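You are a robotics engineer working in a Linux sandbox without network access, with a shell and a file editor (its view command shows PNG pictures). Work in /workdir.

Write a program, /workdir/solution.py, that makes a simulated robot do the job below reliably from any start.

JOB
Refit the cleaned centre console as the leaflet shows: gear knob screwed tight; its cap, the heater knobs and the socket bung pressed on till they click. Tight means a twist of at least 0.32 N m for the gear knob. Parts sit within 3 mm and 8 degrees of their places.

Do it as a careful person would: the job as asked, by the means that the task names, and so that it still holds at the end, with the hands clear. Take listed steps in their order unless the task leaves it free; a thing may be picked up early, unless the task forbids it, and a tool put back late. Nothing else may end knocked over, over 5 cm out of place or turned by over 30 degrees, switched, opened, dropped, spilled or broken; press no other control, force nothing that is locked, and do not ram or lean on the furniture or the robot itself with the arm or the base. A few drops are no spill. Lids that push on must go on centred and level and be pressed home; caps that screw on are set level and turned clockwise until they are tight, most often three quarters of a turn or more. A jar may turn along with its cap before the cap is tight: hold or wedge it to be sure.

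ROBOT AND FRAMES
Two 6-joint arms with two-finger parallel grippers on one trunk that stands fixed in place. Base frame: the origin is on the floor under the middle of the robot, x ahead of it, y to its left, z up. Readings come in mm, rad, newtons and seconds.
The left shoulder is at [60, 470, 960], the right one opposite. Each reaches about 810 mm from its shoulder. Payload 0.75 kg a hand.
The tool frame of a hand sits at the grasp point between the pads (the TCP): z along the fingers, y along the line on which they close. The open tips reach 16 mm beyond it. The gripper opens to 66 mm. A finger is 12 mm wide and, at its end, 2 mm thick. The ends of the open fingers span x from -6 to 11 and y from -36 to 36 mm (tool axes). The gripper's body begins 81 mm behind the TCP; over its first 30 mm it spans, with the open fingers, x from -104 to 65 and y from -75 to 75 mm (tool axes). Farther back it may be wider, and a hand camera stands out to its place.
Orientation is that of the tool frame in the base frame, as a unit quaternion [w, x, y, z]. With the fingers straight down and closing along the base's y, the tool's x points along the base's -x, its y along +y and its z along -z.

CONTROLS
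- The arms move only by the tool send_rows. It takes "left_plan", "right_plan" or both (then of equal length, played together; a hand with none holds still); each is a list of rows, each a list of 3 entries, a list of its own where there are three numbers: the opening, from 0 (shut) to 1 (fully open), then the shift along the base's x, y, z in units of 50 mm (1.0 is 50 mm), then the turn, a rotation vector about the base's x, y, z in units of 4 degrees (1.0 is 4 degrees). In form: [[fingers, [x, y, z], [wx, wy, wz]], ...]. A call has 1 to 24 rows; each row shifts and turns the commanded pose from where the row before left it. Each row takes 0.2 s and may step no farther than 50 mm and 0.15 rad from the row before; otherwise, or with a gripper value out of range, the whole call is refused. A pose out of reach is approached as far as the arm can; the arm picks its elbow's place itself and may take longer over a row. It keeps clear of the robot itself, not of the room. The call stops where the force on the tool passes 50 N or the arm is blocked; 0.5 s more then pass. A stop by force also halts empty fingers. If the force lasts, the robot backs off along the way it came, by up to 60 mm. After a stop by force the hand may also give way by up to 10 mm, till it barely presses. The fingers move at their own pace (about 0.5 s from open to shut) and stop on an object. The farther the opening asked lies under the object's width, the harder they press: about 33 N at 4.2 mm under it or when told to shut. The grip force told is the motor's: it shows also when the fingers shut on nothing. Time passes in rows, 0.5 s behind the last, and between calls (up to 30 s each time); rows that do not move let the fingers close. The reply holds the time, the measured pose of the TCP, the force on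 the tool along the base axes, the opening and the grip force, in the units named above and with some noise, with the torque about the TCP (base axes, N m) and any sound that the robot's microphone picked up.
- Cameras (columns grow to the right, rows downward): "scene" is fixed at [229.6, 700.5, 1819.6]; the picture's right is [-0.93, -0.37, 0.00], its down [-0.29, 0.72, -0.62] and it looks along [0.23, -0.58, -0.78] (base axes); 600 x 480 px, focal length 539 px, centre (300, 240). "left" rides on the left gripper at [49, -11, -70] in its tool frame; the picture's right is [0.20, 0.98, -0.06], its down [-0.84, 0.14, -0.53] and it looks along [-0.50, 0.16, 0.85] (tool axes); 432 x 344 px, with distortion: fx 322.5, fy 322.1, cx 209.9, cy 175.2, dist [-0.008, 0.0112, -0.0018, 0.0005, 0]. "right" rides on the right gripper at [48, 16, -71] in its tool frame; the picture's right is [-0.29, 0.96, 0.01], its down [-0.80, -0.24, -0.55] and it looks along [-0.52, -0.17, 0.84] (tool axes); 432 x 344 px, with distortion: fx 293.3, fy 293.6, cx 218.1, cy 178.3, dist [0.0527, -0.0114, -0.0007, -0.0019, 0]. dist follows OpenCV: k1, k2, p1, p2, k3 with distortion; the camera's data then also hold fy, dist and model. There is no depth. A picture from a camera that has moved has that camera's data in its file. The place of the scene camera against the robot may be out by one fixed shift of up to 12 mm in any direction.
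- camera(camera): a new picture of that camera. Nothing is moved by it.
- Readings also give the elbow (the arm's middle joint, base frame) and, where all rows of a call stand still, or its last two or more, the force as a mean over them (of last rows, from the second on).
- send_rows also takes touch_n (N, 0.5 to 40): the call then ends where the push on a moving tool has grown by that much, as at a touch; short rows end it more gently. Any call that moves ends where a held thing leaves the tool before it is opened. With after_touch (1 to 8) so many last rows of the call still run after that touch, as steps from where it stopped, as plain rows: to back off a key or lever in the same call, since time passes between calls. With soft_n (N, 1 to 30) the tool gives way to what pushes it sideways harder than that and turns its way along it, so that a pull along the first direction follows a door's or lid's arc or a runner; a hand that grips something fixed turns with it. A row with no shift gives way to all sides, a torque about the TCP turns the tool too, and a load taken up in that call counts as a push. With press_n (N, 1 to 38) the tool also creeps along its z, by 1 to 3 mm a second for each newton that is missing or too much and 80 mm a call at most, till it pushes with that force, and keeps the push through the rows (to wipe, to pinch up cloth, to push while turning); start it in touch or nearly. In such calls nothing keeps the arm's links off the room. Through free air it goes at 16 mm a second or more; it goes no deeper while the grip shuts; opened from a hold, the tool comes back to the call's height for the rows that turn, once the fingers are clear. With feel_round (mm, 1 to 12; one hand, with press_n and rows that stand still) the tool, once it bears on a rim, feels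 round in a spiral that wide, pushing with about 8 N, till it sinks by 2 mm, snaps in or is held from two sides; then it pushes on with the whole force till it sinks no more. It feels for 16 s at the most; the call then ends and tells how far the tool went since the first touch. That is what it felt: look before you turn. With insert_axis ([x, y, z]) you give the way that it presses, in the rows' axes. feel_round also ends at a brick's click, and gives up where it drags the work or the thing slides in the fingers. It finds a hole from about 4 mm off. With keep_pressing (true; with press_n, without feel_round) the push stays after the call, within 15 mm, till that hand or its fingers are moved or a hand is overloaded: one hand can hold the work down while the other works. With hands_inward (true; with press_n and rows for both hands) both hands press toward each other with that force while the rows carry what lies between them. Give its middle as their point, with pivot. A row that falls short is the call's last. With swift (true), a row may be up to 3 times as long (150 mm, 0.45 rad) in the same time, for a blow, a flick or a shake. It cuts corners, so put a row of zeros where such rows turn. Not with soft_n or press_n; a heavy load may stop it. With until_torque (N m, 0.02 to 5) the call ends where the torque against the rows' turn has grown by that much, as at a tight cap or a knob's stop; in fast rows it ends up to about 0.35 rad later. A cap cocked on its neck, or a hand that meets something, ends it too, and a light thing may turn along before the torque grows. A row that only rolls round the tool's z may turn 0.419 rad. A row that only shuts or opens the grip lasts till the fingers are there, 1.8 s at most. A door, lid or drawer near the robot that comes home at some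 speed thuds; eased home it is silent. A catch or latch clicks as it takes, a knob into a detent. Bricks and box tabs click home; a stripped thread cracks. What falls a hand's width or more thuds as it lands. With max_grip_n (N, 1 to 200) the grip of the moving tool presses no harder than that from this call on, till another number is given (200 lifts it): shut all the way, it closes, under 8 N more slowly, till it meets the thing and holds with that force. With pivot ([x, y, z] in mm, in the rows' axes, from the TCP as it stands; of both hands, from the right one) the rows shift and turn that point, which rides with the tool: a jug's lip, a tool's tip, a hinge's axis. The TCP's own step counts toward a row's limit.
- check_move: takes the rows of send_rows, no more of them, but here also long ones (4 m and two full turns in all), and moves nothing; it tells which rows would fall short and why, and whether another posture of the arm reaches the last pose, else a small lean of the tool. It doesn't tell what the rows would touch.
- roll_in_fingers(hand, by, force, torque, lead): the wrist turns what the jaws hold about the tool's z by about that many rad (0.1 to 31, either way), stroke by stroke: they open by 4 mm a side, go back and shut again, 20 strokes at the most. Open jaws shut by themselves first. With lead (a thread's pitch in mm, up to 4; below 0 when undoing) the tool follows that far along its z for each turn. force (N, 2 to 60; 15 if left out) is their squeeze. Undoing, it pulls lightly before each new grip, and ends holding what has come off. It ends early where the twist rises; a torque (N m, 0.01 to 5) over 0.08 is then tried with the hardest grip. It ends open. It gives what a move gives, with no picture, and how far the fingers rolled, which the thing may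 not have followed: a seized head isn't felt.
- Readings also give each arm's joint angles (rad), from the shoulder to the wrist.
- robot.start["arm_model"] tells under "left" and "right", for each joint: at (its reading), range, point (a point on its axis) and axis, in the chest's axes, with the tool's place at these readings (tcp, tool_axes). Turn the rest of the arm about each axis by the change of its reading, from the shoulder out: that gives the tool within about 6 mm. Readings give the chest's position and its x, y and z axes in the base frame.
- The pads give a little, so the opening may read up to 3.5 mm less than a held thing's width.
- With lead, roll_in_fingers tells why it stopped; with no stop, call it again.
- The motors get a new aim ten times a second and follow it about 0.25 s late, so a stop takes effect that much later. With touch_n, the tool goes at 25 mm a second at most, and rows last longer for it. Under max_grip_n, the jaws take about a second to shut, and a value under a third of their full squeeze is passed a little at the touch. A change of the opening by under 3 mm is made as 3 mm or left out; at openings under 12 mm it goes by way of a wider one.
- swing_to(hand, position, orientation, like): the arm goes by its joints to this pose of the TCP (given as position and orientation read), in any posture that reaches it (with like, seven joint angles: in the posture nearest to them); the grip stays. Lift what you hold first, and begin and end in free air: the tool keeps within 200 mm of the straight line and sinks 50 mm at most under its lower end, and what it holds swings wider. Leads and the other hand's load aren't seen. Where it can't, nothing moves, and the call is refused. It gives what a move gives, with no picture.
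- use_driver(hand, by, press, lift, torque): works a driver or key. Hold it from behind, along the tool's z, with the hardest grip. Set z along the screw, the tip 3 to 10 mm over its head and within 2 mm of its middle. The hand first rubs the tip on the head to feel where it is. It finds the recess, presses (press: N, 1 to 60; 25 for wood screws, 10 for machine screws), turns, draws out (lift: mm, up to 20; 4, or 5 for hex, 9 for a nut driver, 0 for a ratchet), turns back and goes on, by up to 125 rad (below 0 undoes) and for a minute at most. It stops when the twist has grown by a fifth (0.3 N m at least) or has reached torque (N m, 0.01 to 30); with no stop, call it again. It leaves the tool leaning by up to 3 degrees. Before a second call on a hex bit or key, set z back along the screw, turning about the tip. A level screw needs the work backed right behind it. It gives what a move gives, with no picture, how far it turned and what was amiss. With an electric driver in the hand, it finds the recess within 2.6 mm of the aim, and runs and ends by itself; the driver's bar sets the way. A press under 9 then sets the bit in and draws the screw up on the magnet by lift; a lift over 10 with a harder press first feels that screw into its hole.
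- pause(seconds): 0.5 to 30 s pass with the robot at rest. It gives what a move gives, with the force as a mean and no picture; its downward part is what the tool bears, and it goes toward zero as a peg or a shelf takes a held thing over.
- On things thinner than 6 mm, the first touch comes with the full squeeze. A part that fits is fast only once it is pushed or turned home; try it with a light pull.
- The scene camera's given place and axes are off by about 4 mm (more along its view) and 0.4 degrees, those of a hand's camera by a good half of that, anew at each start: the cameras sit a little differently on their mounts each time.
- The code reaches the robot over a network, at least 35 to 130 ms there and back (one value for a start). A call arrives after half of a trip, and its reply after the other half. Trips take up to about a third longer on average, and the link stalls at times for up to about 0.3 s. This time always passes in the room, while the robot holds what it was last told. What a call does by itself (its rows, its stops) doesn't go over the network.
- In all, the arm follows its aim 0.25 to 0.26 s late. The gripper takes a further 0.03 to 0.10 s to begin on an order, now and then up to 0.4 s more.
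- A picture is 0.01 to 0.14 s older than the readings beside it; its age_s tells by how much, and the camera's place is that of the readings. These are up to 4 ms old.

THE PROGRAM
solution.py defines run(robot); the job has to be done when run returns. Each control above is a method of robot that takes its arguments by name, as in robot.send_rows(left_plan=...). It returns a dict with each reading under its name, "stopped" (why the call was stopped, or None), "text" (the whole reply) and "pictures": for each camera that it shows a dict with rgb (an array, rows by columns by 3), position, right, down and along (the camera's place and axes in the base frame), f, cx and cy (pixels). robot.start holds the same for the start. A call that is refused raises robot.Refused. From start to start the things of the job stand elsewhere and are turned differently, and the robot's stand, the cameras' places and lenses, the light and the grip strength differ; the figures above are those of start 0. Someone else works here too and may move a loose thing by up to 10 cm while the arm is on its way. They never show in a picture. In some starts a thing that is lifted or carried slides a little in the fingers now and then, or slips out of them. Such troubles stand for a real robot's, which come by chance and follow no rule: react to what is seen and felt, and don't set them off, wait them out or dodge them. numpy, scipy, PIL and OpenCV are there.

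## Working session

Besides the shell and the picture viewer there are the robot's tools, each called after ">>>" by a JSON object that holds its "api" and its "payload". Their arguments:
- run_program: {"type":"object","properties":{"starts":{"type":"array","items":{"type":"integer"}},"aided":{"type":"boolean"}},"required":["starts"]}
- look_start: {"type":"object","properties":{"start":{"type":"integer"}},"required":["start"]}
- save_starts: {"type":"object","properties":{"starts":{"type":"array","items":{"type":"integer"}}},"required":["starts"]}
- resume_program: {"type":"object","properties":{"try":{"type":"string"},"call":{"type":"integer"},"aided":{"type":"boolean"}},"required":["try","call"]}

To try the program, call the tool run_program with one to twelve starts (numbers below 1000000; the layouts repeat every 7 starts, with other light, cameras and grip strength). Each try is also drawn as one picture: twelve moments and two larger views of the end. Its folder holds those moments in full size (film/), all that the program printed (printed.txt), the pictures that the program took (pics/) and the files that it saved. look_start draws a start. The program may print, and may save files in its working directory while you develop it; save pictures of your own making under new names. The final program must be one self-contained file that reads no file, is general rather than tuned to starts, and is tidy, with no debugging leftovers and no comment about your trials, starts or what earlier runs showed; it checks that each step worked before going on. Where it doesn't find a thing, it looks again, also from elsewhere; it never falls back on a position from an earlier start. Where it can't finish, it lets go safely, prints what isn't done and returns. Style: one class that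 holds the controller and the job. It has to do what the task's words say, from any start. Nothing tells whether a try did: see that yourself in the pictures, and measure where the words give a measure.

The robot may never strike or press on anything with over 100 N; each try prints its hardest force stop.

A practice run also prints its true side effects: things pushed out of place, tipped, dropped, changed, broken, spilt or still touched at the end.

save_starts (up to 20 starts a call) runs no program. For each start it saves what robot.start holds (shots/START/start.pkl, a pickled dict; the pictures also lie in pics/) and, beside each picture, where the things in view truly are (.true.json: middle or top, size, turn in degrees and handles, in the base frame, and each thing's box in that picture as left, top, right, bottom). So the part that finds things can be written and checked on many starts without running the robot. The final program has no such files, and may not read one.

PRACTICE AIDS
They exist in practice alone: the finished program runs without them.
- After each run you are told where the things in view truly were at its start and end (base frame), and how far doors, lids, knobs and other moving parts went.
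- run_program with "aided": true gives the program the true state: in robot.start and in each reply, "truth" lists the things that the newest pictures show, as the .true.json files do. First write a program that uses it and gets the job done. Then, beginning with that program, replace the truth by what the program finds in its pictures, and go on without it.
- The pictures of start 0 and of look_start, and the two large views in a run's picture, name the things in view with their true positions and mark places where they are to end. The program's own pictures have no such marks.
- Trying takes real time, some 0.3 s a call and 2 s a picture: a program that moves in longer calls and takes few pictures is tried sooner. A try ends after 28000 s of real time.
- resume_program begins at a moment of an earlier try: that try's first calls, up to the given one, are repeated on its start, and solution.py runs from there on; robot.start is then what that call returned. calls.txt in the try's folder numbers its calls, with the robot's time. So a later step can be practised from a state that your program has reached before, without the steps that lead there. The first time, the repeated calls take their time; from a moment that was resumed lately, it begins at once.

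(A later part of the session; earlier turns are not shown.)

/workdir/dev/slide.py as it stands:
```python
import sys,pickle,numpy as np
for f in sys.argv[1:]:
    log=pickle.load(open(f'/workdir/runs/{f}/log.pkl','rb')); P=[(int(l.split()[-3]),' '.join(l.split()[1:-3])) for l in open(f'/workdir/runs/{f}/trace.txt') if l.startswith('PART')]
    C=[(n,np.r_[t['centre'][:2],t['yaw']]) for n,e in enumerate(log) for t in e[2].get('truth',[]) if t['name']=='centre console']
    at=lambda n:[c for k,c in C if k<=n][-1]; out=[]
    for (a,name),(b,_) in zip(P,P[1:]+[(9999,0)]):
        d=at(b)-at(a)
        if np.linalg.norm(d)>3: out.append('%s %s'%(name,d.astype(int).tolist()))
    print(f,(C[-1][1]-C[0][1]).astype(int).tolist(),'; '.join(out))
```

>>> {"api": "run_program", "payload": {"starts": [61,62,69,70,71,72,73,74,75,76,83,82], "aided": true}}

```text
start 61: the program ran to its end; ended at 1442 s after 1171 calls; force stops 0; side effects: none; picture: runs/035_start61/film.png
truly, at the start (base frame, mm): centre console middle [497.0, -20.0, 805.0], turned -91.0 degrees; red switch middle [423.0, 317.0, 761.0], turned -93.0 degrees; blue switch middle [360.0, 195.0, 761.0], turned -85.0 degrees; green switch middle [377.0, 373.0, 761.0], turned -73.0 degrees; orange switch middle [449.0, 256.0, 761.0], turned -83.0 degrees; white switch middle [461.0, 412.0, 761.0], turned -102.0 degrees; yellow switch middle [384.0, 453.0, 761.0], turned -110.0 degrees; cup liner middle [435.0, -297.0, 771.0], turned -97.0 degrees; cup liner middle [437.0, -403.0, 771.0], turned -79.0 degrees; coin holder middle [589.0, -416.0, 762.0], turned -103.0 degrees; gear gaiter middle [558.0, -323.0, 774.0], turned -76.0 degrees; gaiter collar middle [618.0, 451.0, 753.0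], turned -57.0 degrees; gear knob middle [665.0, -291.0, 770.0], turned -88.0 degrees; knob cap middle [733.0, -366.0, 755.0], turned -99.0 degrees; heater knob middle [541.0, 326.0, 758.0], turned -88.0 degrees; heater knob middle [541.0, 407.0, 758.0], turned -66.0 degrees
truly, at the end (base frame, mm): centre console middle [497.0, -21.0, 805.0], turned -91.0 degrees; red switch middle [458.0, 88.0, 791.0], turned -91.0 degrees; blue switch middle [499.0, 87.0, 791.0], turned -91.0 degrees; green switch middle [539.0, 86.0, 791.0], turned -91.0 degrees; orange switch middle [456.0, -61.0, 791.0], turned -91.0 degrees; white switch middle [497.0, -62.0, 791.0], turned -91.0 degrees; yellow switch middle [537.0, -62.0, 791.0], turned -91.0 degrees; cup liner middle [458.0, -123.0, 780.0], turned -82.0 degrees; cup liner middle [531.0, -124.0, 780.0], turned -50.0 degrees; coin holder middle [495.0, -185.0, 790.0], turned -91.0 degrees; gear gaiter middle [498.0, 13.0, 812.0], turned -91.0 degrees; gaiter collar middle [498.0, 12.0, 843.0], turned -149.0 degrees; gear knob middle [497.0, 13.0, 870.0], turned -117.0 degrees; knob cap middle [497.0, 13.0, 895.0], turned -52.0 degrees; heater knob middle [451.0, 143.0, 802.0], turned -98.0 degrees; heater knob middle [548.0, 141.0, 802.0], turned -108.0 degrees
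real 1796s

start 62: the program ran to its end; ended at 1462 s after 1185 calls; force stops 0; side effects: none; picture: runs/035_start62/film.png
truly, at the start (base frame, mm): centre console middle [533.0, -30.0, 785.0], turned -69.0 degrees; red switch middle [468.0, 206.0, 742.0], turned -73.0 degrees; blue switch middle [380.0, 196.0, 742.0], turned -72.0 degrees; green switch middle [403.0, 279.0, 742.0], turned -90.0 degrees; orange switch middle [320.0, 217.0, 742.0], turned -73.0 degrees; white switch middle [280.0, 336.0, 742.0], turned -113.0 degrees; yellow switch middle [332.0, 343.0, 742.0], turned -44.0 degrees; cup liner middle [410.0, -238.0, 753.0], turned -56.0 degrees; cup liner middle [479.0, -333.0, 753.0], turned -49.0 degrees; coin holder middle [572.0, -411.0, 743.0], turned -46.0 degrees; gear gaiter middle [572.0, -288.0, 755.0], turned -58.0 degrees; gaiter collar middle [668.0, 382.0, 735.0], turned -70.0 degrees; gear knob middle [675.0, -252.0, 752.0], turned -99.0 degrees; knob cap middle [744.0, -391.0, 737.0], turned -107.0 degrees; heater knob middle [523.0, 309.0, 740.0], turned -83.0 degrees; heater knob middle [570.0, 346.0, 740.0], turned -102.0 degrees
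truly, at the end (base frame, mm): centre console middle [534.0, -30.0, 785.0], turned -69.0 degrees; red switch middle [460.0, 54.0, 771.0], turned -69.0 degrees; blue switch middle [497.0, 68.0, 771.0], turned -69.0 degrees; green switch middle [533.0, 82.0, 771.0], turned -69.0 degrees; orange switch middle [512.0, -80.0, 771.0], turned -69.0 degrees; white switch middle [549.0, -66.0, 771.0], turned -69.0 degrees; yellow switch middle [585.0, -52.0, 771.0], turned -69.0 degrees; cup liner middle [537.0, -133.0, 761.0], turned -56.0 degrees; cup liner middle [603.0, -108.0, 762.0], turned -110.0 degrees; coin holder middle [593.0, -177.0, 770.0], turned -69.0 degrees; gear gaiter middle [523.0, 1.0, 792.0], turned -69.0 degrees; gaiter collar middle [522.0, 1.0, 822.0], turned -69.0 degrees; gear knob middle [523.0, 1.0, 848.0], turned 73.0 degrees; knob cap middle [523.0, 1.0, 871.0], turned -63.0 degrees; heater knob middle [434.0, 100.0, 782.0], turned -98.0 degrees; heater knob middle [521.0, 133.0, 782.0], turned -116.0 degrees
real 1841s

start 69: the program ran to its end; ended at 1459 s after 1161 calls; force stops 1, the hardest at 50 N; side effects: none; picture: runs/035_start69/film.png
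truly, at the start (base frame, mm): centre console middle [533.0, -30.0, 785.0], turned -69.0 degrees; red switch middle [468.0, 206.0, 742.0], turned -73.0 degrees; blue switch middle [380.0, 196.0, 742.0], turned -72.0 degrees; green switch middle [403.0, 279.0, 742.0], turned -90.0 degrees; orange switch middle [320.0, 217.0, 742.0], turned -73.0 degrees; white switch middle [280.0, 336.0, 742.0], turned -113.0 degrees; yellow switch middle [332.0, 343.0, 742.0], turned -44.0 degrees; cup liner middle [410.0, -238.0, 753.0], turned -56.0 degrees; cup liner middle [479.0, -333.0, 753.0], turned -49.0 degrees; coin holder middle [572.0, -411.0, 743.0], turned -46.0 degrees; gear gaiter middle [572.0, -288.0, 755.0], turned -58.0 degrees; gaiter collar middle [668.0, 382.0, 735.0], turned -70.0 degrees; gear knob middle [675.0, -252.0, 752.0], turned -99.0 degrees; knob cap middle [744.0, -391.0, 737.0], turned -107.0 degrees; heater knob middle [523.0, 309.0, 740.0], turned -83.0 degrees; heater knob middle [570.0, 346.0, 740.0], turned -102.0 degrees
truly, at the end (base frame, mm): centre console middle [537.0, -29.0, 785.0], turned -68.0 degrees; red switch middle [462.0, 53.0, 771.0], turned -68.0 degrees; blue switch middle [498.0, 68.0, 771.0], turned -68.0 degrees; green switch middle [534.0, 82.0, 771.0], turned -68.0 degrees; orange switch middle [515.0, -80.0, 771.0], turned -68.0 degrees; white switch middle [551.0, -66.0, 771.0], turned -68.0 degrees; yellow switch middle [587.0, -51.0, 771.0], turned -68.0 degrees; cup liner middle [539.0, -133.0, 761.0], turned -56.0 degrees; cup liner middle [605.0, -108.0, 761.0], turned -110.0 degrees; coin holder middle [595.0, -176.0, 770.0], turned -69.0 degrees; gear gaiter middle [525.0, 2.0, 792.0], turned -68.0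 degrees; gaiter collar middle [524.0, 1.0, 822.0], turned -70.0 degrees; gear knob middle [525.0, 1.0, 848.0], turned 72.0 degrees; knob cap middle [525.0, 1.0, 871.0], turned -72.0 degrees; heater knob middle [522.0, 134.0, 782.0], turned -99.0 degrees; heater knob middle [436.0, 99.0, 782.0], turned -116.0 degrees
real 1871s

start 70: the program ran to its end; ended at 1473 s after 1143 calls; force stops 1, the hardest at 52 N; side effects: none; picture: runs/035_start70/film.png
truly, at the start (base frame, mm): centre console middle [547.0, -70.0, 805.0], turned -80.0 degrees; red switch middle [545.0, 271.0, 755.0], turned -105.0 degrees; blue switch middle [446.0, 196.0, 755.0], turned -82.0 degrees; orange switch middle [515.0, 212.0, 755.0], turned -132.0 degrees; green switch middle [519.0, 332.0, 755.0], turned -91.0 degrees; white switch middle [487.0, 259.0, 755.0], turned -85.0 degrees; cup liner middle [488.0, -359.0, 767.0], turned -78.0 degrees; cup liner middle [411.0, -478.0, 767.0], turned -82.0 degrees; coin holder middle [538.0, -497.0, 757.0], turned -74.0 degrees; gear gaiter middle [605.0, -371.0, 771.0], turned -100.0 degrees; gaiter collar middle [746.0, 319.0, 747.0], turned -89.0 degrees; gear knob middle [731.0, -341.0, 766.0], turned -93.0 degrees; knob cap middle [705.0, -502.0, 749.0], turned -100.0 degrees; heater knob middle [642.0, 216.0, 752.0], turned -97.0 degrees; heater knob middle [620.0, 314.0, 752.0], turned -83.0 degrees; socket bung middle [733.0, 230.0, 758.0], turned -56.0 degrees
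truly, at the end (base frame, mm): centre console middle [552.0, -69.0, 805.0], turned -81.0 degrees; red switch middle [488.0, 42.0, 789.0], turned -81.0 degrees; blue switch middle [532.0, 50.0, 789.0], turned -81.0 degrees; orange switch middle [515.0, -121.0, 789.0], turned -81.0 degrees; green switch middle [559.0, -114.0, 789.0], turned -81.0 degrees; white switch middle [604.0, -106.0, 789.0], turned -81.0 degrees; cup liner middle [529.0, -187.0, 777.0], turned -57.0 degrees; cup liner middle [611.0, -174.0, 777.0], turned 8.0 degrees; coin holder middle [582.0, -249.0, 788.0], turned -81.0 degrees; gear gaiter middle [546.0, -32.0, 813.0], turned -81.0 degrees; gaiter collar middle [546.0, -32.0, 847.0], turned -119.0 degrees; gear knob middle [545.0, -32.0, 877.0], turned -175.0 degrees; knob cap middle [545.0, -32.0, 904.0], turned -41.0 degrees; heater knob middle [575.0, 118.0, 801.0], turned -112.0 degrees; heater knob middle [469.0, 101.0, 801.0], turned -113.0 degrees; socket bung middle [522.0, 110.0, 789.0], turned -10.0 degrees
real 1765s

start 71: the program ran to its end; ended at 1476 s after 1086 calls; force stops 0; side effects: none; picture: runs/035_start71/film.png
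truly, at the start (base frame, mm): centre console middle [504.0, -127.0, 789.0], turned -76.0 degrees; red switch middle [351.0, 226.0, 743.0], turned -100.0 degrees; blue switch middle [277.0, 12.0, 743.0], turned -88.0 degrees; yellow switch middle [360.0, 342.0, 743.0], turned -91.0 degrees; orange switch middle [253.0, 59.0, 743.0], turned -126.0 degrees; green switch middle [316.0, 84.0, 743.0], turned -124.0 degrees; white switch middle [307.0, 281.0, 743.0], turned -97.0 degrees; cup liner middle [373.0, -375.0, 754.0], turned -84.0 degrees; cup liner middle [423.0, -473.0, 754.0], turned -51.0 degrees; coin holder middle [608.0, -530.0, 744.0], turned -64.0 degrees; gear gaiter middle [548.0, -406.0, 757.0], turned -70.0 degrees; gaiter collar middle [599.0, 325.0, 735.0], turned -51.0 degrees; gear knob middle [723.0, -258.0, 753.0], turned -103.0 degrees; knob cap middle [722.0, -393.0, 738.0], turned -93.0 degrees; heater knob middle [429.0, 133.0, 740.0], turned -87.0 degrees; heater knob middle [446.0, 207.0, 740.0], turned -114.0 degrees
truly, at the end (base frame, mm): centre console middle [512.0, -131.0, 789.0], turned -78.0 degrees; red switch middle [448.0, -33.0, 774.0], turned -78.0 degrees; blue switch middle [488.0, -23.0, 774.0], turned -78.0 degrees; yellow switch middle [528.0, -15.0, 774.0], turned -78.0 degrees; orange switch middle [481.0, -180.0, 774.0], turned -78.0 degrees; green switch middle [521.0, -171.0, 774.0], turned -78.0 degrees; white switch middle [561.0, -162.0, 774.0], turned -77.0 degrees; cup liner middle [498.0, -240.0, 763.0], turned -71.0 degrees; cup liner middle [570.0, -224.0, 763.0], turned -22.0 degrees; coin holder middle [548.0, -294.0, 773.0], turned -78.0 degrees; gear gaiter middle [505.0, -98.0, 795.0], turned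 -78.0 degrees; gaiter collar middle [505.0, -98.0, 827.0], turned -5.0 degrees; gear knob middle [504.0, -98.0, 854.0], turned 41.0 degrees; knob cap middle [504.0, -98.0, 879.0], turned -65.0 degrees; heater knob middle [525.0, 41.0, 785.0], turned 172.0 degrees; socket bung middle [476.0, 30.0, 774.0], turned -88.0 degrees
real 1791s

start 72: the program ran to its end; ended at 1583 s after 1175 calls; force stops 0; side effects: none; picture: runs/035_start72/film.png
truly, at the start (base frame, mm): centre console middle [585.0, -60.0, 803.0], turned -88.0 degrees; red switch middle [415.0, 225.0, 755.0], turned -99.0 degrees; blue switch middle [363.0, 32.0, 755.0], turned -50.0 degrees; white switch middle [478.0, 332.0, 755.0], turned -52.0 degrees; orange switch middle [317.0, 90.0, 755.0], turned -109.0 degrees; yellow switch middle [420.0, 319.0, 755.0], turned -87.0 degrees; green switch middle [308.0, 242.0, 755.0], turned -79.0 degrees; cup liner middle [477.0, -387.0, 766.0], turned -85.0 degrees; cup liner middle [543.0, -533.0, 766.0], turned -80.0 degrees; coin holder middle [662.0, -494.0, 756.0], turned -74.0 degrees; gear gaiter middle [602.0, -405.0, 769.0], turned -73.0 degrees; gaiter collar middle [681.0, 296.0, 746.0], turned -103.0 degrees; gear knob middle [743.0, -303.0, 765.0], turned -68.0 degrees; knob cap middle [673.0, -346.0, 749.0], turned -90.0 degrees; heater knob middle [556.0, 239.0, 751.0], turned -44.0 degrees; heater knob middle [474.0, 240.0, 751.0], turned -80.0 degrees
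truly, at the end (base frame, mm): centre console middle [589.0, -64.0, 803.0], turned -89.0 degrees; red switch middle [541.0, 54.0, 787.0], turned -89.0 degrees; blue switch middle [585.0, 55.0, 787.0], turned -89.0 degrees; orange switch middle [546.0, -109.0, 787.0], turned -89.0 degrees; yellow switch middle [589.0, -108.0, 787.0], turned -89.0 degrees; green switch middle [634.0, -107.0, 787.0], turned -89.0 degrees; cup liner middle [632.0, -173.0, 776.0], turned 3.0 degrees; cup liner middle [551.0, -175.0, 776.0], turned -35.0 degrees; coin holder middle [593.0, -242.0, 786.0], turned -89.0 degrees; gear gaiter middle [587.0, -26.0, 811.0], turned -89.0 degrees; gaiter collar middle [587.0, -26.0, 844.0], turned -89.0 degrees; gear knob middle [588.0, -27.0, 874.0], turned 180.0 degrees; knob cap middle [588.0, -27.0, 901.0], turned -106.0 degrees; heater knob middle [531.0, 113.0, 799.0], turned -59.0 degrees; heater knob middle [637.0, 115.0, 799.0], turned 9.0 degrees; socket bung middle [584.0, 114.0, 787.0], turned -104.0 degrees
real 2006s

start 73: the program ran to its end; ended at 1812 s after 1331 calls; force stops 0; side effects: none; picture: runs/035_start73/film.png
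truly, at the start (base frame, mm): centre console middle [522.0, -181.0, 791.0], turned -97.0 degrees; red switch middle [495.0, 214.0, 748.0], turned -105.0 degrees; blue switch middle [420.0, 96.0, 748.0], turned -105.0 degrees; green switch middle [418.0, 150.0, 748.0], turned -90.0 degrees; orange switch middle [513.0, 100.0, 748.0], turned -92.0 degrees; yellow switch middle [481.0, 318.0, 748.0], turned -94.0 degrees; white switch middle [617.0, 313.0, 748.0], turned -129.0 degrees; cup liner middle [369.0, -329.0, 758.0], turned -71.0 degrees; cup liner middle [361.0, -419.0, 758.0], turned -81.0 degrees; coin holder middle [512.0, -556.0, 749.0], turned -101.0 degrees; gear gaiter middle [470.0, -457.0, 761.0], turned -87.0 degrees; gaiter collar middle [740.0, 256.0, 740.0], turned -99.0 degrees; gear knob middle [625.0, -442.0, 757.0], turned -112.0 degrees; knob cap middle [726.0, -423.0, 742.0], turned -79.0 degrees; heater knob middle [550.0, 194.0, 745.0], turned -93.0 degrees; heater knob middle [550.0, 248.0, 745.0], turned -77.0 degrees
truly, at the end (base frame, mm): centre console middle [520.0, -180.0, 791.0], turned -99.0 degrees; red switch middle [497.0, -69.0, 777.0], turned -99.0 degrees; blue switch middle [536.0, -75.0, 777.0], turned -99.0 degrees; green switch middle [576.0, -81.0, 777.0], turned -99.0 degrees; orange switch middle [475.0, -214.0, 777.0], turned -99.0 degrees; yellow switch middle [514.0, -220.0, 777.0], turned -99.0 degrees; cup liner middle [470.0, -272.0, 767.0], turned -72.0 degrees; cup liner middle [540.0, -283.0, 767.0], turned -68.0 degrees; coin holder middle [496.0, -339.0, 776.0], turned -99.0 degrees; gear gaiter middle [525.0, -147.0, 798.0], turned -99.0 degrees; gaiter collar middle [525.0, -147.0, 828.0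], turned -102.0 degrees; gear knob middle [525.0, -147.0, 855.0], turned 153.0 degrees; knob cap middle [525.0, -147.0, 878.0], turned -50.0 degrees; heater knob middle [497.0, -15.0, 788.0], turned -155.0 degrees; heater knob middle [591.0, -30.0, 788.0], turned -19.0 degrees; socket bung middle [544.0, -23.0, 777.0], turned -116.0 degrees
real 2039s

start 74: the program ran to its end; ended at 1563 s after 1170 calls; force stops 0; side effects: none; picture: runs/035_start74/film.png
truly, at the start (base frame, mm): centre console middle [521.0, -13.0, 800.0], turned -101.0 degrees; red switch middle [483.0, 301.0, 755.0], turned -80.0 degrees; blue switch middle [365.0, 231.0, 755.0], turned -118.0 degrees; green switch middle [384.0, 312.0, 755.0], turned -123.0 degrees; orange switch middle [415.0, 217.0, 755.0], turned -96.0 degrees; white switch middle [503.0, 344.0, 755.0], turned -81.0 degrees; yellow switch middle [414.0, 414.0, 755.0], turned -79.0 degrees; cup liner middle [493.0, -314.0, 766.0], turned -74.0 degrees; cup liner middle [506.0, -438.0, 766.0], turned -46.0 degrees; coin holder middle [619.0, -435.0, 756.0], turned -90.0 degrees; gear gaiter middle [587.0, -311.0, 769.0], turned -81.0 degrees; gaiter collar middle [647.0, 392.0, 747.0], turned -94.0 degrees; gear knob middle [686.0, -283.0, 765.0], turned -115.0 degrees; knob cap middle [675.0, -363.0, 750.0], turned -101.0 degrees; heater knob middle [678.0, 161.0, 752.0], turned -48.0 degrees; heater knob middle [586.0, 262.0, 752.0], turned -66.0 degrees
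truly, at the end (base frame, mm): centre console middle [526.0, -12.0, 800.0], turned -102.0 degrees; red switch middle [509.0, 102.0, 785.0], turned -102.0 degrees; blue switch middle [549.0, 94.0, 785.0], turned -102.0 degrees; green switch middle [588.0, 86.0, 785.0], turned -102.0 degrees; orange switch middle [478.0, -44.0, 785.0], turned -102.0 degrees; white switch middle [518.0, -52.0, 785.0], turned -102.0 degrees; yellow switch middle [558.0, -61.0, 785.0], turned -102.0 degrees; cup liner middle [469.0, -104.0, 775.0], turned -60.0 degrees; cup liner middle [541.0, -119.0, 774.0], turned -17.0 degrees; coin holder middle [493.0, -173.0, 784.0], turned -102.0 degrees; gear gaiter middle [533.0, 21.0, 806.0], turned -102.0 degrees; gaiter collar middle [533.0, 20.0, 837.0], turned -95.0 degrees; gear knob middle [533.0, 21.0, 864.0], turned 76.0 degrees; knob cap middle [533.0, 21.0, 889.0], turned -117.0 degrees; heater knob middle [607.0, 137.0, 796.0], turned -94.0 degrees; heater knob middle [512.0, 157.0, 796.0], turned -82.0 degrees
real 1986s

start 75: the program ran to its end; ended at 1396 s after 1125 calls; force stops 0; side effects: none; picture: runs/035_start75/film.png
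truly, at the start (base frame, mm): centre console middle [497.0, -20.0, 805.0], turned -91.0 degrees; red switch middle [423.0, 317.0, 761.0], turned -93.0 degrees; blue switch middle [360.0, 195.0, 761.0], turned -85.0 degrees; green switch middle [377.0, 373.0, 761.0], turned -73.0 degrees; orange switch middle [449.0, 256.0, 761.0], turned -83.0 degrees; white switch middle [461.0, 412.0, 761.0], turned -102.0 degrees; yellow switch middle [384.0, 453.0, 761.0], turned -110.0 degrees; cup liner middle [435.0, -297.0, 771.0], turned -97.0 degrees; cup liner middle [437.0, -403.0, 771.0], turned -79.0 degrees; coin holder middle [589.0, -416.0, 762.0], turned -103.0 degrees; gear gaiter middle [558.0, -323.0, 774.0], turned -76.0 degrees; gaiter collar middle [618.0, 451.0, 753.0], turned -57.0 degrees; gear knob middle [665.0, -291.0, 770.0], turned -88.0 degrees; knob cap middle [733.0, -366.0, 755.0], turned -99.0 degrees; heater knob middle [541.0, 326.0, 758.0], turned -88.0 degrees; heater knob middle [541.0, 407.0, 758.0], turned -66.0 degrees
truly, at the end (base frame, mm): centre console middle [498.0, -20.0, 805.0], turned -91.0 degrees; green switch middle [540.0, 88.0, 791.0], turned -91.0 degrees; orange switch middle [457.0, -60.0, 791.0], turned -91.0 degrees; white switch middle [498.0, -61.0, 791.0], turned -91.0 degrees; yellow switch middle [538.0, -61.0, 791.0], turned -91.0 degrees; cup liner middle [533.0, -122.0, 780.0], turned -82.0 degrees; cup liner middle [459.0, -122.0, 780.0], turned -49.0 degrees; gear gaiter middle [499.0, 15.0, 812.0], turned -91.0 degrees; gaiter collar middle [499.0, 14.0, 843.0], turned -148.0 degrees; gear knob middle [498.0, 14.0, 870.0], turned -116.0 degrees; knob cap middle [498.0, 14.0, 895.0], turned -53.0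 degrees
real 1648s

start 76: the program ran to its end; ended at 1446 s after 1154 calls; force stops 0; side effects: none; picture: runs/035_start76/film.png
truly, at the start (base frame, mm): centre console middle [533.0, -30.0, 785.0], turned -69.0 degrees; red switch middle [468.0, 206.0, 742.0], turned -73.0 degrees; blue switch middle [380.0, 196.0, 742.0], turned -72.0 degrees; green switch middle [403.0, 279.0, 742.0], turned -90.0 degrees; orange switch middle [320.0, 217.0, 742.0], turned -73.0 degrees; white switch middle [280.0, 336.0, 742.0], turned -113.0 degrees; yellow switch middle [332.0, 343.0, 742.0], turned -44.0 degrees; cup liner middle [410.0, -238.0, 753.0], turned -56.0 degrees; cup liner middle [479.0, -333.0, 753.0], turned -49.0 degrees; coin holder middle [572.0, -411.0, 743.0], turned -46.0 degrees; gear gaiter middle [572.0, -288.0, 755.0], turned -58.0 degrees; gaiter collar middle [668.0, 382.0, 735.0], turned -70.0 degrees; gear knob middle [675.0, -252.0, 752.0], turned -99.0 degrees; knob cap middle [744.0, -391.0, 737.0], turned -107.0 degrees; heater knob middle [523.0, 309.0, 740.0], turned -83.0 degrees; heater knob middle [570.0, 346.0, 740.0], turned -102.0 degrees
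truly, at the end (base frame, mm): centre console middle [538.0, -26.0, 785.0], turned -69.0 degrees; red switch middle [463.0, 57.0, 771.0], turned -68.0 degrees; blue switch middle [499.0, 72.0, 771.0], turned -69.0 degrees; green switch middle [536.0, 86.0, 771.0], turned -69.0 degrees; orange switch middle [516.0, -76.0, 771.0], turned -68.0 degrees; white switch middle [552.0, -62.0, 771.0], turned -69.0 degrees; yellow switch middle [588.0, -47.0, 771.0], turned -69.0 degrees; cup liner middle [540.0, -130.0, 761.0], turned -56.0 degrees; cup liner middle [606.0, -103.0, 761.0], turned -113.0 degrees; coin holder middle [596.0, -172.0, 770.0], turned -68.0 degrees; gear gaiter middle [526.0, 5.0, 792.0], turned -69.0 degrees; gaiter collar middle [526.0, 5.0, 822.0], turned -69.0 degrees; gear knob middle [526.0, 5.0, 848.0], turned 76.0 degrees; knob cap middle [526.0, 5.0, 871.0], turned -62.0 degrees; heater knob middle [524.0, 137.0, 782.0], turned -99.0 degrees; heater knob middle [437.0, 103.0, 782.0], turned -116.0 degrees
real 1822s

start 83: the program ran to its end; ended at 1422 s after 1134 calls; force stops 0; side effects: none; picture: runs/035_start83/film.png
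truly, at the start (base frame, mm): centre console middle [533.0, -30.0, 785.0], turned -69.0 degrees; red switch middle [468.0, 206.0, 742.0], turned -73.0 degrees; blue switch middle [380.0, 196.0, 742.0], turned -72.0 degrees; green switch middle [403.0, 279.0, 742.0], turned -90.0 degrees; orange switch middle [320.0, 217.0, 742.0], turned -73.0 degrees; yellow switch middle [332.0, 343.0, 742.0], turned -44.0 degrees; cup liner middle [410.0, -238.0, 753.0], turned -56.0 degrees; cup liner middle [479.0, -333.0, 753.0], turned -49.0 degrees; coin holder middle [572.0, -411.0, 743.0], turned -46.0 degrees; gear gaiter middle [572.0, -288.0, 755.0], turned -58.0 degrees; gaiter collar middle [668.0, 382.0, 735.0], turned -70.0 degrees; gear knob middle [675.0, -252.0, 752.0], turned -99.0 degrees; knob cap middle [744.0, -391.0, 737.0], turned -107.0 degrees; heater knob middle [523.0, 309.0, 740.0], turned -83.0 degrees; heater knob middle [570.0, 346.0, 740.0], turned -102.0 degrees; socket bung middle [645.0, 319.0, 744.0], turned -99.0 degrees
truly, at the end (base frame, mm): centre console middle [537.0, -27.0, 785.0], turned -69.0 degrees; red switch middle [462.0, 57.0, 771.0], turned -69.0 degrees; blue switch middle [498.0, 71.0, 771.0], turned -69.0 degrees; green switch middle [535.0, 85.0, 771.0], turned -69.0 degrees; orange switch middle [515.0, -78.0, 771.0], turned -69.0 degrees; white switch middle [551.0, -63.0, 771.0], turned -69.0 degrees; yellow switch middle [587.0, -49.0, 771.0], turned -69.0 degrees; cup liner middle [539.0, -131.0, 761.0], turned -61.0 degrees; cup liner middle [606.0, -105.0, 761.0], turned -110.0 degrees; coin holder middle [595.0, -175.0, 770.0], turned -69.0 degrees; gear gaiter middle [525.0, 3.0, 792.0], turned -69.0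 degrees; gaiter collar middle [525.0, 3.0, 822.0], turned -69.0 degrees; gear knob middle [525.0, 3.0, 848.0], turned 68.0 degrees; knob cap middle [525.0, 3.0, 871.0], turned -62.0 degrees; heater knob middle [436.0, 102.0, 782.0], turned -98.0 degrees; heater knob middle [523.0, 136.0, 782.0], turned -117.0 degrees
real 1813s

start 82: the program ran to its end; ended at 1447 s after 1118 calls; force stops 0; side effects: none; picture: runs/035_start82/film.png
truly, at the start (base frame, mm): centre console middle [497.0, -20.0, 805.0], turned -91.0 degrees; red switch middle [423.0, 317.0, 761.0], turned -93.0 degrees; blue switch middle [360.0, 195.0, 761.0], turned -85.0 degrees; green switch middle [377.0, 373.0, 761.0], turned -73.0 degrees; orange switch middle [449.0, 256.0, 761.0], turned -83.0 degrees; white switch middle [461.0, 412.0, 761.0], turned -102.0 degrees; yellow switch middle [384.0, 453.0, 761.0], turned -110.0 degrees; cup liner middle [435.0, -297.0, 771.0], turned -97.0 degrees; cup liner middle [437.0, -403.0, 771.0], turned -79.0 degrees; coin holder middle [589.0, -416.0, 762.0], turned -103.0 degrees; gear gaiter middle [558.0, -323.0, 774.0], turned -76.0 degrees; gaiter collar middle [618.0, 451.0, 753.0], turned -57.0 degrees; gear knob middle [665.0, -291.0, 770.0], turned -88.0 degrees; knob cap middle [733.0, -366.0, 755.0], turned -99.0 degrees; heater knob middle [541.0, 326.0, 758.0], turned -88.0 degrees; heater knob middle [541.0, 407.0, 758.0], turned -66.0 degrees
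truly, at the end (base frame, mm): centre console middle [497.0, -20.0, 805.0], turned -91.0 degrees; red switch middle [458.0, 89.0, 791.0], turned -90.0 degrees; blue switch middle [499.0, 88.0, 791.0], turned -91.0 degrees; green switch middle [539.0, 88.0, 791.0], turned -91.0 degrees; orange switch middle [456.0, -60.0, 791.0], turned -91.0 degrees; white switch middle [497.0, -61.0, 791.0], turned -91.0 degrees; yellow switch middle [537.0, -61.0, 791.0], turned -91.0 degrees; cup liner middle [533.0, -123.0, 781.0], turned -81.0 degrees; cup liner middle [458.0, -122.0, 780.0], turned -49.0 degrees; coin holder middle [496.0, -185.0, 790.0], turned -91.0 degrees; gear gaiter middle [498.0, 14.0, 812.0], turned -91.0 degrees; gaiter collar middle [498.0, 13.0, 843.0], turned -148.0 degrees; gear knob middle [498.0, 14.0, 870.0], turned -138.0 degrees; knob cap middle [498.0, 14.0, 895.0], turned -54.0 degrees; heater knob middle [548.0, 142.0, 802.0], turned -104.0 degrees; heater knob middle [451.0, 144.0, 802.0], turned -96.0 degrees
real 1745s
```

```bash
cd /workdir; cat dev/sm.py | head -40; python dev/sm.py $(cd runs; ls -d 035_*) 2>&1 | cut -c1-220; python dev/slide.py $(cd runs; ls -d 035_*); for d in runs/035_*; do echo $d $(grep -c snap $d/trace.txt) $(grep -c pop $d/trace.txt) $(grep -h thud $d/trace.txt) $(grep ' turn ' $d/trace.txt | tail -1 | cut -c1-150); done; df -h /workdir | tail -1
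```

```text
"""one line per part from a trace"""
import sys,re
_print=print
def print(*a):
    l=' '.join(a).replace(' c! s',' s')
    plain=re.fullmatch(r'[a-z ]+\d+:( [LR]\d+/[\d.]+(\(rest\))? m[7-9]\d+ h(100|[7-9]\d) h(100|[7-9]\d)( c[23])?( s-?\d+){1,3})+( snap P\d+)?( c[23])? i-?[01]\.\d\((100|[7-9]\d)\)',l)
    plain=plain or re.fullmatch(r'cup liner \d+: \S+ m[7-9]\d h[7-9]\d h[6-9]\d( s\d+)+ P\d+ i-?0.\d\([89]\d\)',l) or 'survey' in l
    if not plain or '-a' in sys.argv: _print(l)
for f in [a for a in sys.argv[1:] if a!='-a']:
    print('==',f); line=''
    for l in open(f'/workdir/runs/{f}/trace.txt'):
        w=l.split()
        if not w: continue
        sup=[float(x) for x in re.findall(r'(?<= )[01]\.\d\d(?= )',l.split('seen')[0])] or [0]
        tilt=re.search(r'tilt (\d+)',l); tilt='/t'+tilt[1] if tilt and int(tilt[1])>3 else ''
        if w[0]=='survey': line+=' '+l.strip()
        if w[0]=='PART': print(line); line=' '.join(w[1:-2])+':'
        if w[0]=='route': line+=' %s%s/%s%s'%(w[2][0].upper(),w[4],w[6],'' if float(w[8]) else '(rest)')
        if w[0]=='measure' and 'screw' not in line: line+=' m%02d'%(100*max(sup))+('!'+w[1] if w[2]!='True' else '')+tilt
        if w[0]=='measure' and 'screw' in line and w[2]!='True': line+=' m!'+w[1]
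        if w[0]=='hold':
            v=[float(x) for x in l.split('[')[1].split(']')[0].split()]; big=max(map(abs,v))
            line+=' h%02d'%(100*max(sup))+('~%.0f'%big if big>2 else '')+('!'+w[1] if w[2]!='True' else '')+tilt
        if w[0]=='console':
            v=[float(x) for x in l.split('[')[1].split(']')[0].split()]; d=sum(x*x for x in v)**.5
            line+=(' c!' if w[2]!='True' else ' c%.0f'%d if d>1.5 else '')
        if w[0]=='creep' and w[2]!='True': line+=' creep!'+w[1]
        if w[0]=='sink': line+=' s%.0f'%float(w[4])
        if w[0]=='press': line+=' P'+l.split()[-1].strip('.]')
        if w[0]=='inspect': line+=' i%s(%02d)'%(w[2],100*max(sup))+('@'+w[1] if float(w[2])>2.5 else '')+tilt
        if w[0]=='SEARCH': line+=' SEARCH'+w[1]
        if w[0]=='screw': line+=' screw'+w[1]+' '
        if w[0]=='turn': line+='.'
        if w[0]=='NOTE': line+=' '+' '.join(w[1:])
        if w[0]=='!': line+=' snap' if l.strip().endswith('None snap') else ' <'+' '.join(w[1:])[:90].replace('stopped in row','').replace(' hand)',')')+'>'
    print(line)
== 035_start61
blue switch 118: L4/1.4 m18!120 SEARCH120 L4/1.8 m77 h98 h87 s-0 i0.1(96)
socket bung 401: L16/1.4 m86 h81 h89 s13 s5 P41 i1.8(95) s6 snap P18 i-0.5(94)
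heater knob 479: L8/1.0 m91 h96 h96 s10 s1 P40 i1.0(91) s4 snap P28 i-0.0(90)
heater knob 553: L0/0.7 m88 h91 h84 s1 P40 i0.5(89) s5 snap P30 i-0.3(86)
collar 807: L20/3.1 m99 h94 h92 s0 i0.3(65)
gear knob 848: R24/1.4 m92 h91 h90 s2 s-2 screw877 .................... i0.0(80)
== 035_start62
red switch 146: L8/1.5 m85 h99 h80 s13 h83 s1 i0.3(97)
white switch 264: L0/0.5(rest) m90 h97 h96 s1 R16/1.7 m96 h95 h89 s13 s2 P36 i1.2(100)
cup liner 560: R20/3.1 m94 h91 h88 s31 P39 i1.6(90)
collar 751: L28/3.8 m89 h91 h86 s24 s0 i0.2(66)
gear knob 791: R28/1.5 m86 h84 h91 s-1 screw819 ........................... i0.1(89)
== 035_start69
heater knob 471: L0/0.8 m94 h96 h93 s1 P40 i1.0(93) s4 snap P29 i0.1(92)
cup liner 543: R20/3.1 m95 h92 h86 s31 <585 2 (right): F 50 N (the readings are from after the sto None> P4 i-0.5(89)
gear knob 764: R28/1.6 m87 h83 h87 s5 h89 s-1 screw814 ........................... i0.3(91)
== 035_start70
heater knob 466: L16/1.4 m95 h93~2 h93 s2 snap P14 i0.7(95)
cup liner 570: R0/1.2 m94 h85 h70 s36 <613 9 (right): F 52 N (the readings are from after the sto None> P3 i0.2(95)
gear knob 724: R32/1.9 m90 h76 h80 s0 screw755 ............................. i0.1(87)
== 035_start71
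yellow switch 84: L28/3.2 m96 h100 h89 s1 c4 i-0.2(97)
heater knob 407: L16/1.8 m96 h92 h92 s9 s6 P40 c3 i1.4(95) s5 snap P20 i0.1(95)
gear knob 737: R40/3.5 m91 h72~2 h82 s-1 screw761 ..................... i0.1(84)
== 035_start72
yellow switch 251: L0/0.3(rest) m87 h96 h94 creep!273 s-0 R20/2.0 m87 h98 h98 s1 i0.6(100)
orange switch 323: R16/1.8 m97 h97 h97 s14 s12 h95 s13 h92 s0 i-0.1(98)
collar 696: L44/5.9 m89 h78 h78 s23 s10 h78~6 creep!739 s16 s10 s1 i0.3(77)
gear knob 755: R36/2.8 m88 h82 h85 s5 h81 s-1 screw792 ................................ i-0.0(78)
knob cap 1131: R32/5.4 m87 h80 h69 s2 s2 snap P18 i0.6(95)
== 035_start73
red switch 247: L0/0.3(rest) m89 h99 h99 s0 R12/1.4 m98 h99 h88 s12 s2 P42 c4 i-0.1(97)
white switch 336: L4/0.3(rest) m89 h99 h99 s-0 R4/1.1 m98 h100 h89 creep!393 s2 P40 i0.2(100)
socket bung 578: L32/4.1 m89 h88 h89 s3 snap s-1 P13 c3 i-0.1(94)
gear knob 983: R8/0.3 m88 h84 h80 s-1 screw1010 ..................... i0.1(75)
== 035_start74
green switch 72: L20/4.0 m85 h94 h92 s16 s15 s12 s1 i0.5(96)
socket bung 361: L50/5.2(rest) m86 h70~4 h68~2 s-0 L8/1.0 m90 h89 h92 s15 s5 snap P21 i0.0(95)
heater knob 438: L32/5.9 m86 h93 h93 s2 snap P27 c4 i0.8(94)
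gear knob 745: R36/2.4 m87 h80 h80 s-1 screw772 ................................. c2 i-0.5(86)
== 035_start75
socket bung 440: L16/1.4 m90 h86 h91 s4 snap s-0 P11 i-0.5(96)
gear knob 765: R24/1.4 m90 h87 h91 s-2 screw794 ..................... i0.6(92)
== 035_start76
gear knob 765: R28/1.6 m94 h84 h87 s-1 screw794 ........................... i0.1(90)
== 035_start82
green switch 85: L12/2.3 m92 h98 h97 s13 s12 h98 s12 s5 s-0 i0.4(95)
red switch 170: L0/1.1 m98 h100 h95 s2 P42 i0.1(98)
gear knob 773: R24/1.4 m91 h87 h88 s5 s-2 screw803 ..................... i0.3(83)
== 035_start83
green switch 76: L16/1.9 m91 h99 h89~2 s12 s0 i-0.2(92)
gear knob 747: R28/1.6 m93 h87~2 h93 s-1 screw774 ........................... i0.1(90)
035_start61 [0, -1, 0] 
035_start62 [1, 0, 0] 
035_start69 [4, 1, 1] 
035_start70 [5, 1, -1] 
035_start71 [8, -4, -2] 
035_start72 [4, -4, -1] 
035_start73 [-2, 1, -2] gear knob [-10, -3, -2]
035_start74 [5, 1, -1] 
035_start75 [1, 0, 0] 
035_start76 [5, 4, 0] 
035_start82 [0, 0, 0] 
035_start83 [4, 3, 0] 
runs/035_start61 4 0 turn 1128 -4 [ 1.2 -1.3 57.8] [17. 12. 10.] [79] 41.0
runs/035_start62 4 0 turn 1136 -69 [ 0.5 1.1 58. ] [-5. -8. 17.] [17, 9, 9, 42, 65, 82] 39.5
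runs/035_start69 4 0 turn 1120 -74 [-0.3 -0.7 57.9] [ -7. -13. 6.] [16, 11, 9, 28, 82] 39.2
runs/035_start70 4 0 turn 1100 -74 [-0.1 3.8 53.9] [-1. -5. 14.] [17, 13, 13, 51, 71, 67, 85] 43.3
runs/035_start71 4 0 turn 1042 -43 [-1. 3.1 57.3] [15. 10. 5.] [14, 27, 77] 40.6
runs/035_start72 4 0 turn 1127 -29 [ 2.9 0.8 57.5] [15. 10. 2.] [34, 97] 44.4
runs/035_start73 4 0 turn 1285 -53 [ 4.1 -9. 58.3] [-2. -3. 17.] [14, 15, 43, 63, 85] 40.5
runs/035_start74 4 0 turn 1112 -74 [-0.4 1.5 57.1] [-1. -8. 17.] [9, 9, 13, 37, 60, 74, 91] 39.6
runs/035_start75 4 0 turn 1073 -20 [-0.1 -0.4 58.9] [13. 9. 12.] [50, 76] 41.0
runs/035_start76 4 0 turn 1104 -89 [-2.1 3. 58.1] [ -9. -16. 6.] [17, 13, 7, 15, 26, 82] 39.6
runs/035_start82 4 0 turn 1069 -19 [ 0.9 -0.6 58.2] [15. 11. 12.] [70, 93] 40.9
runs/035_start83 4 0 turn 1087 -79 [-1.8 1.7 57.7] [ -8. -13. 18.] [14, 13, 8, 16, 64, 106] 39.4
/dev/vda        252G   31G   51G  38% /
```

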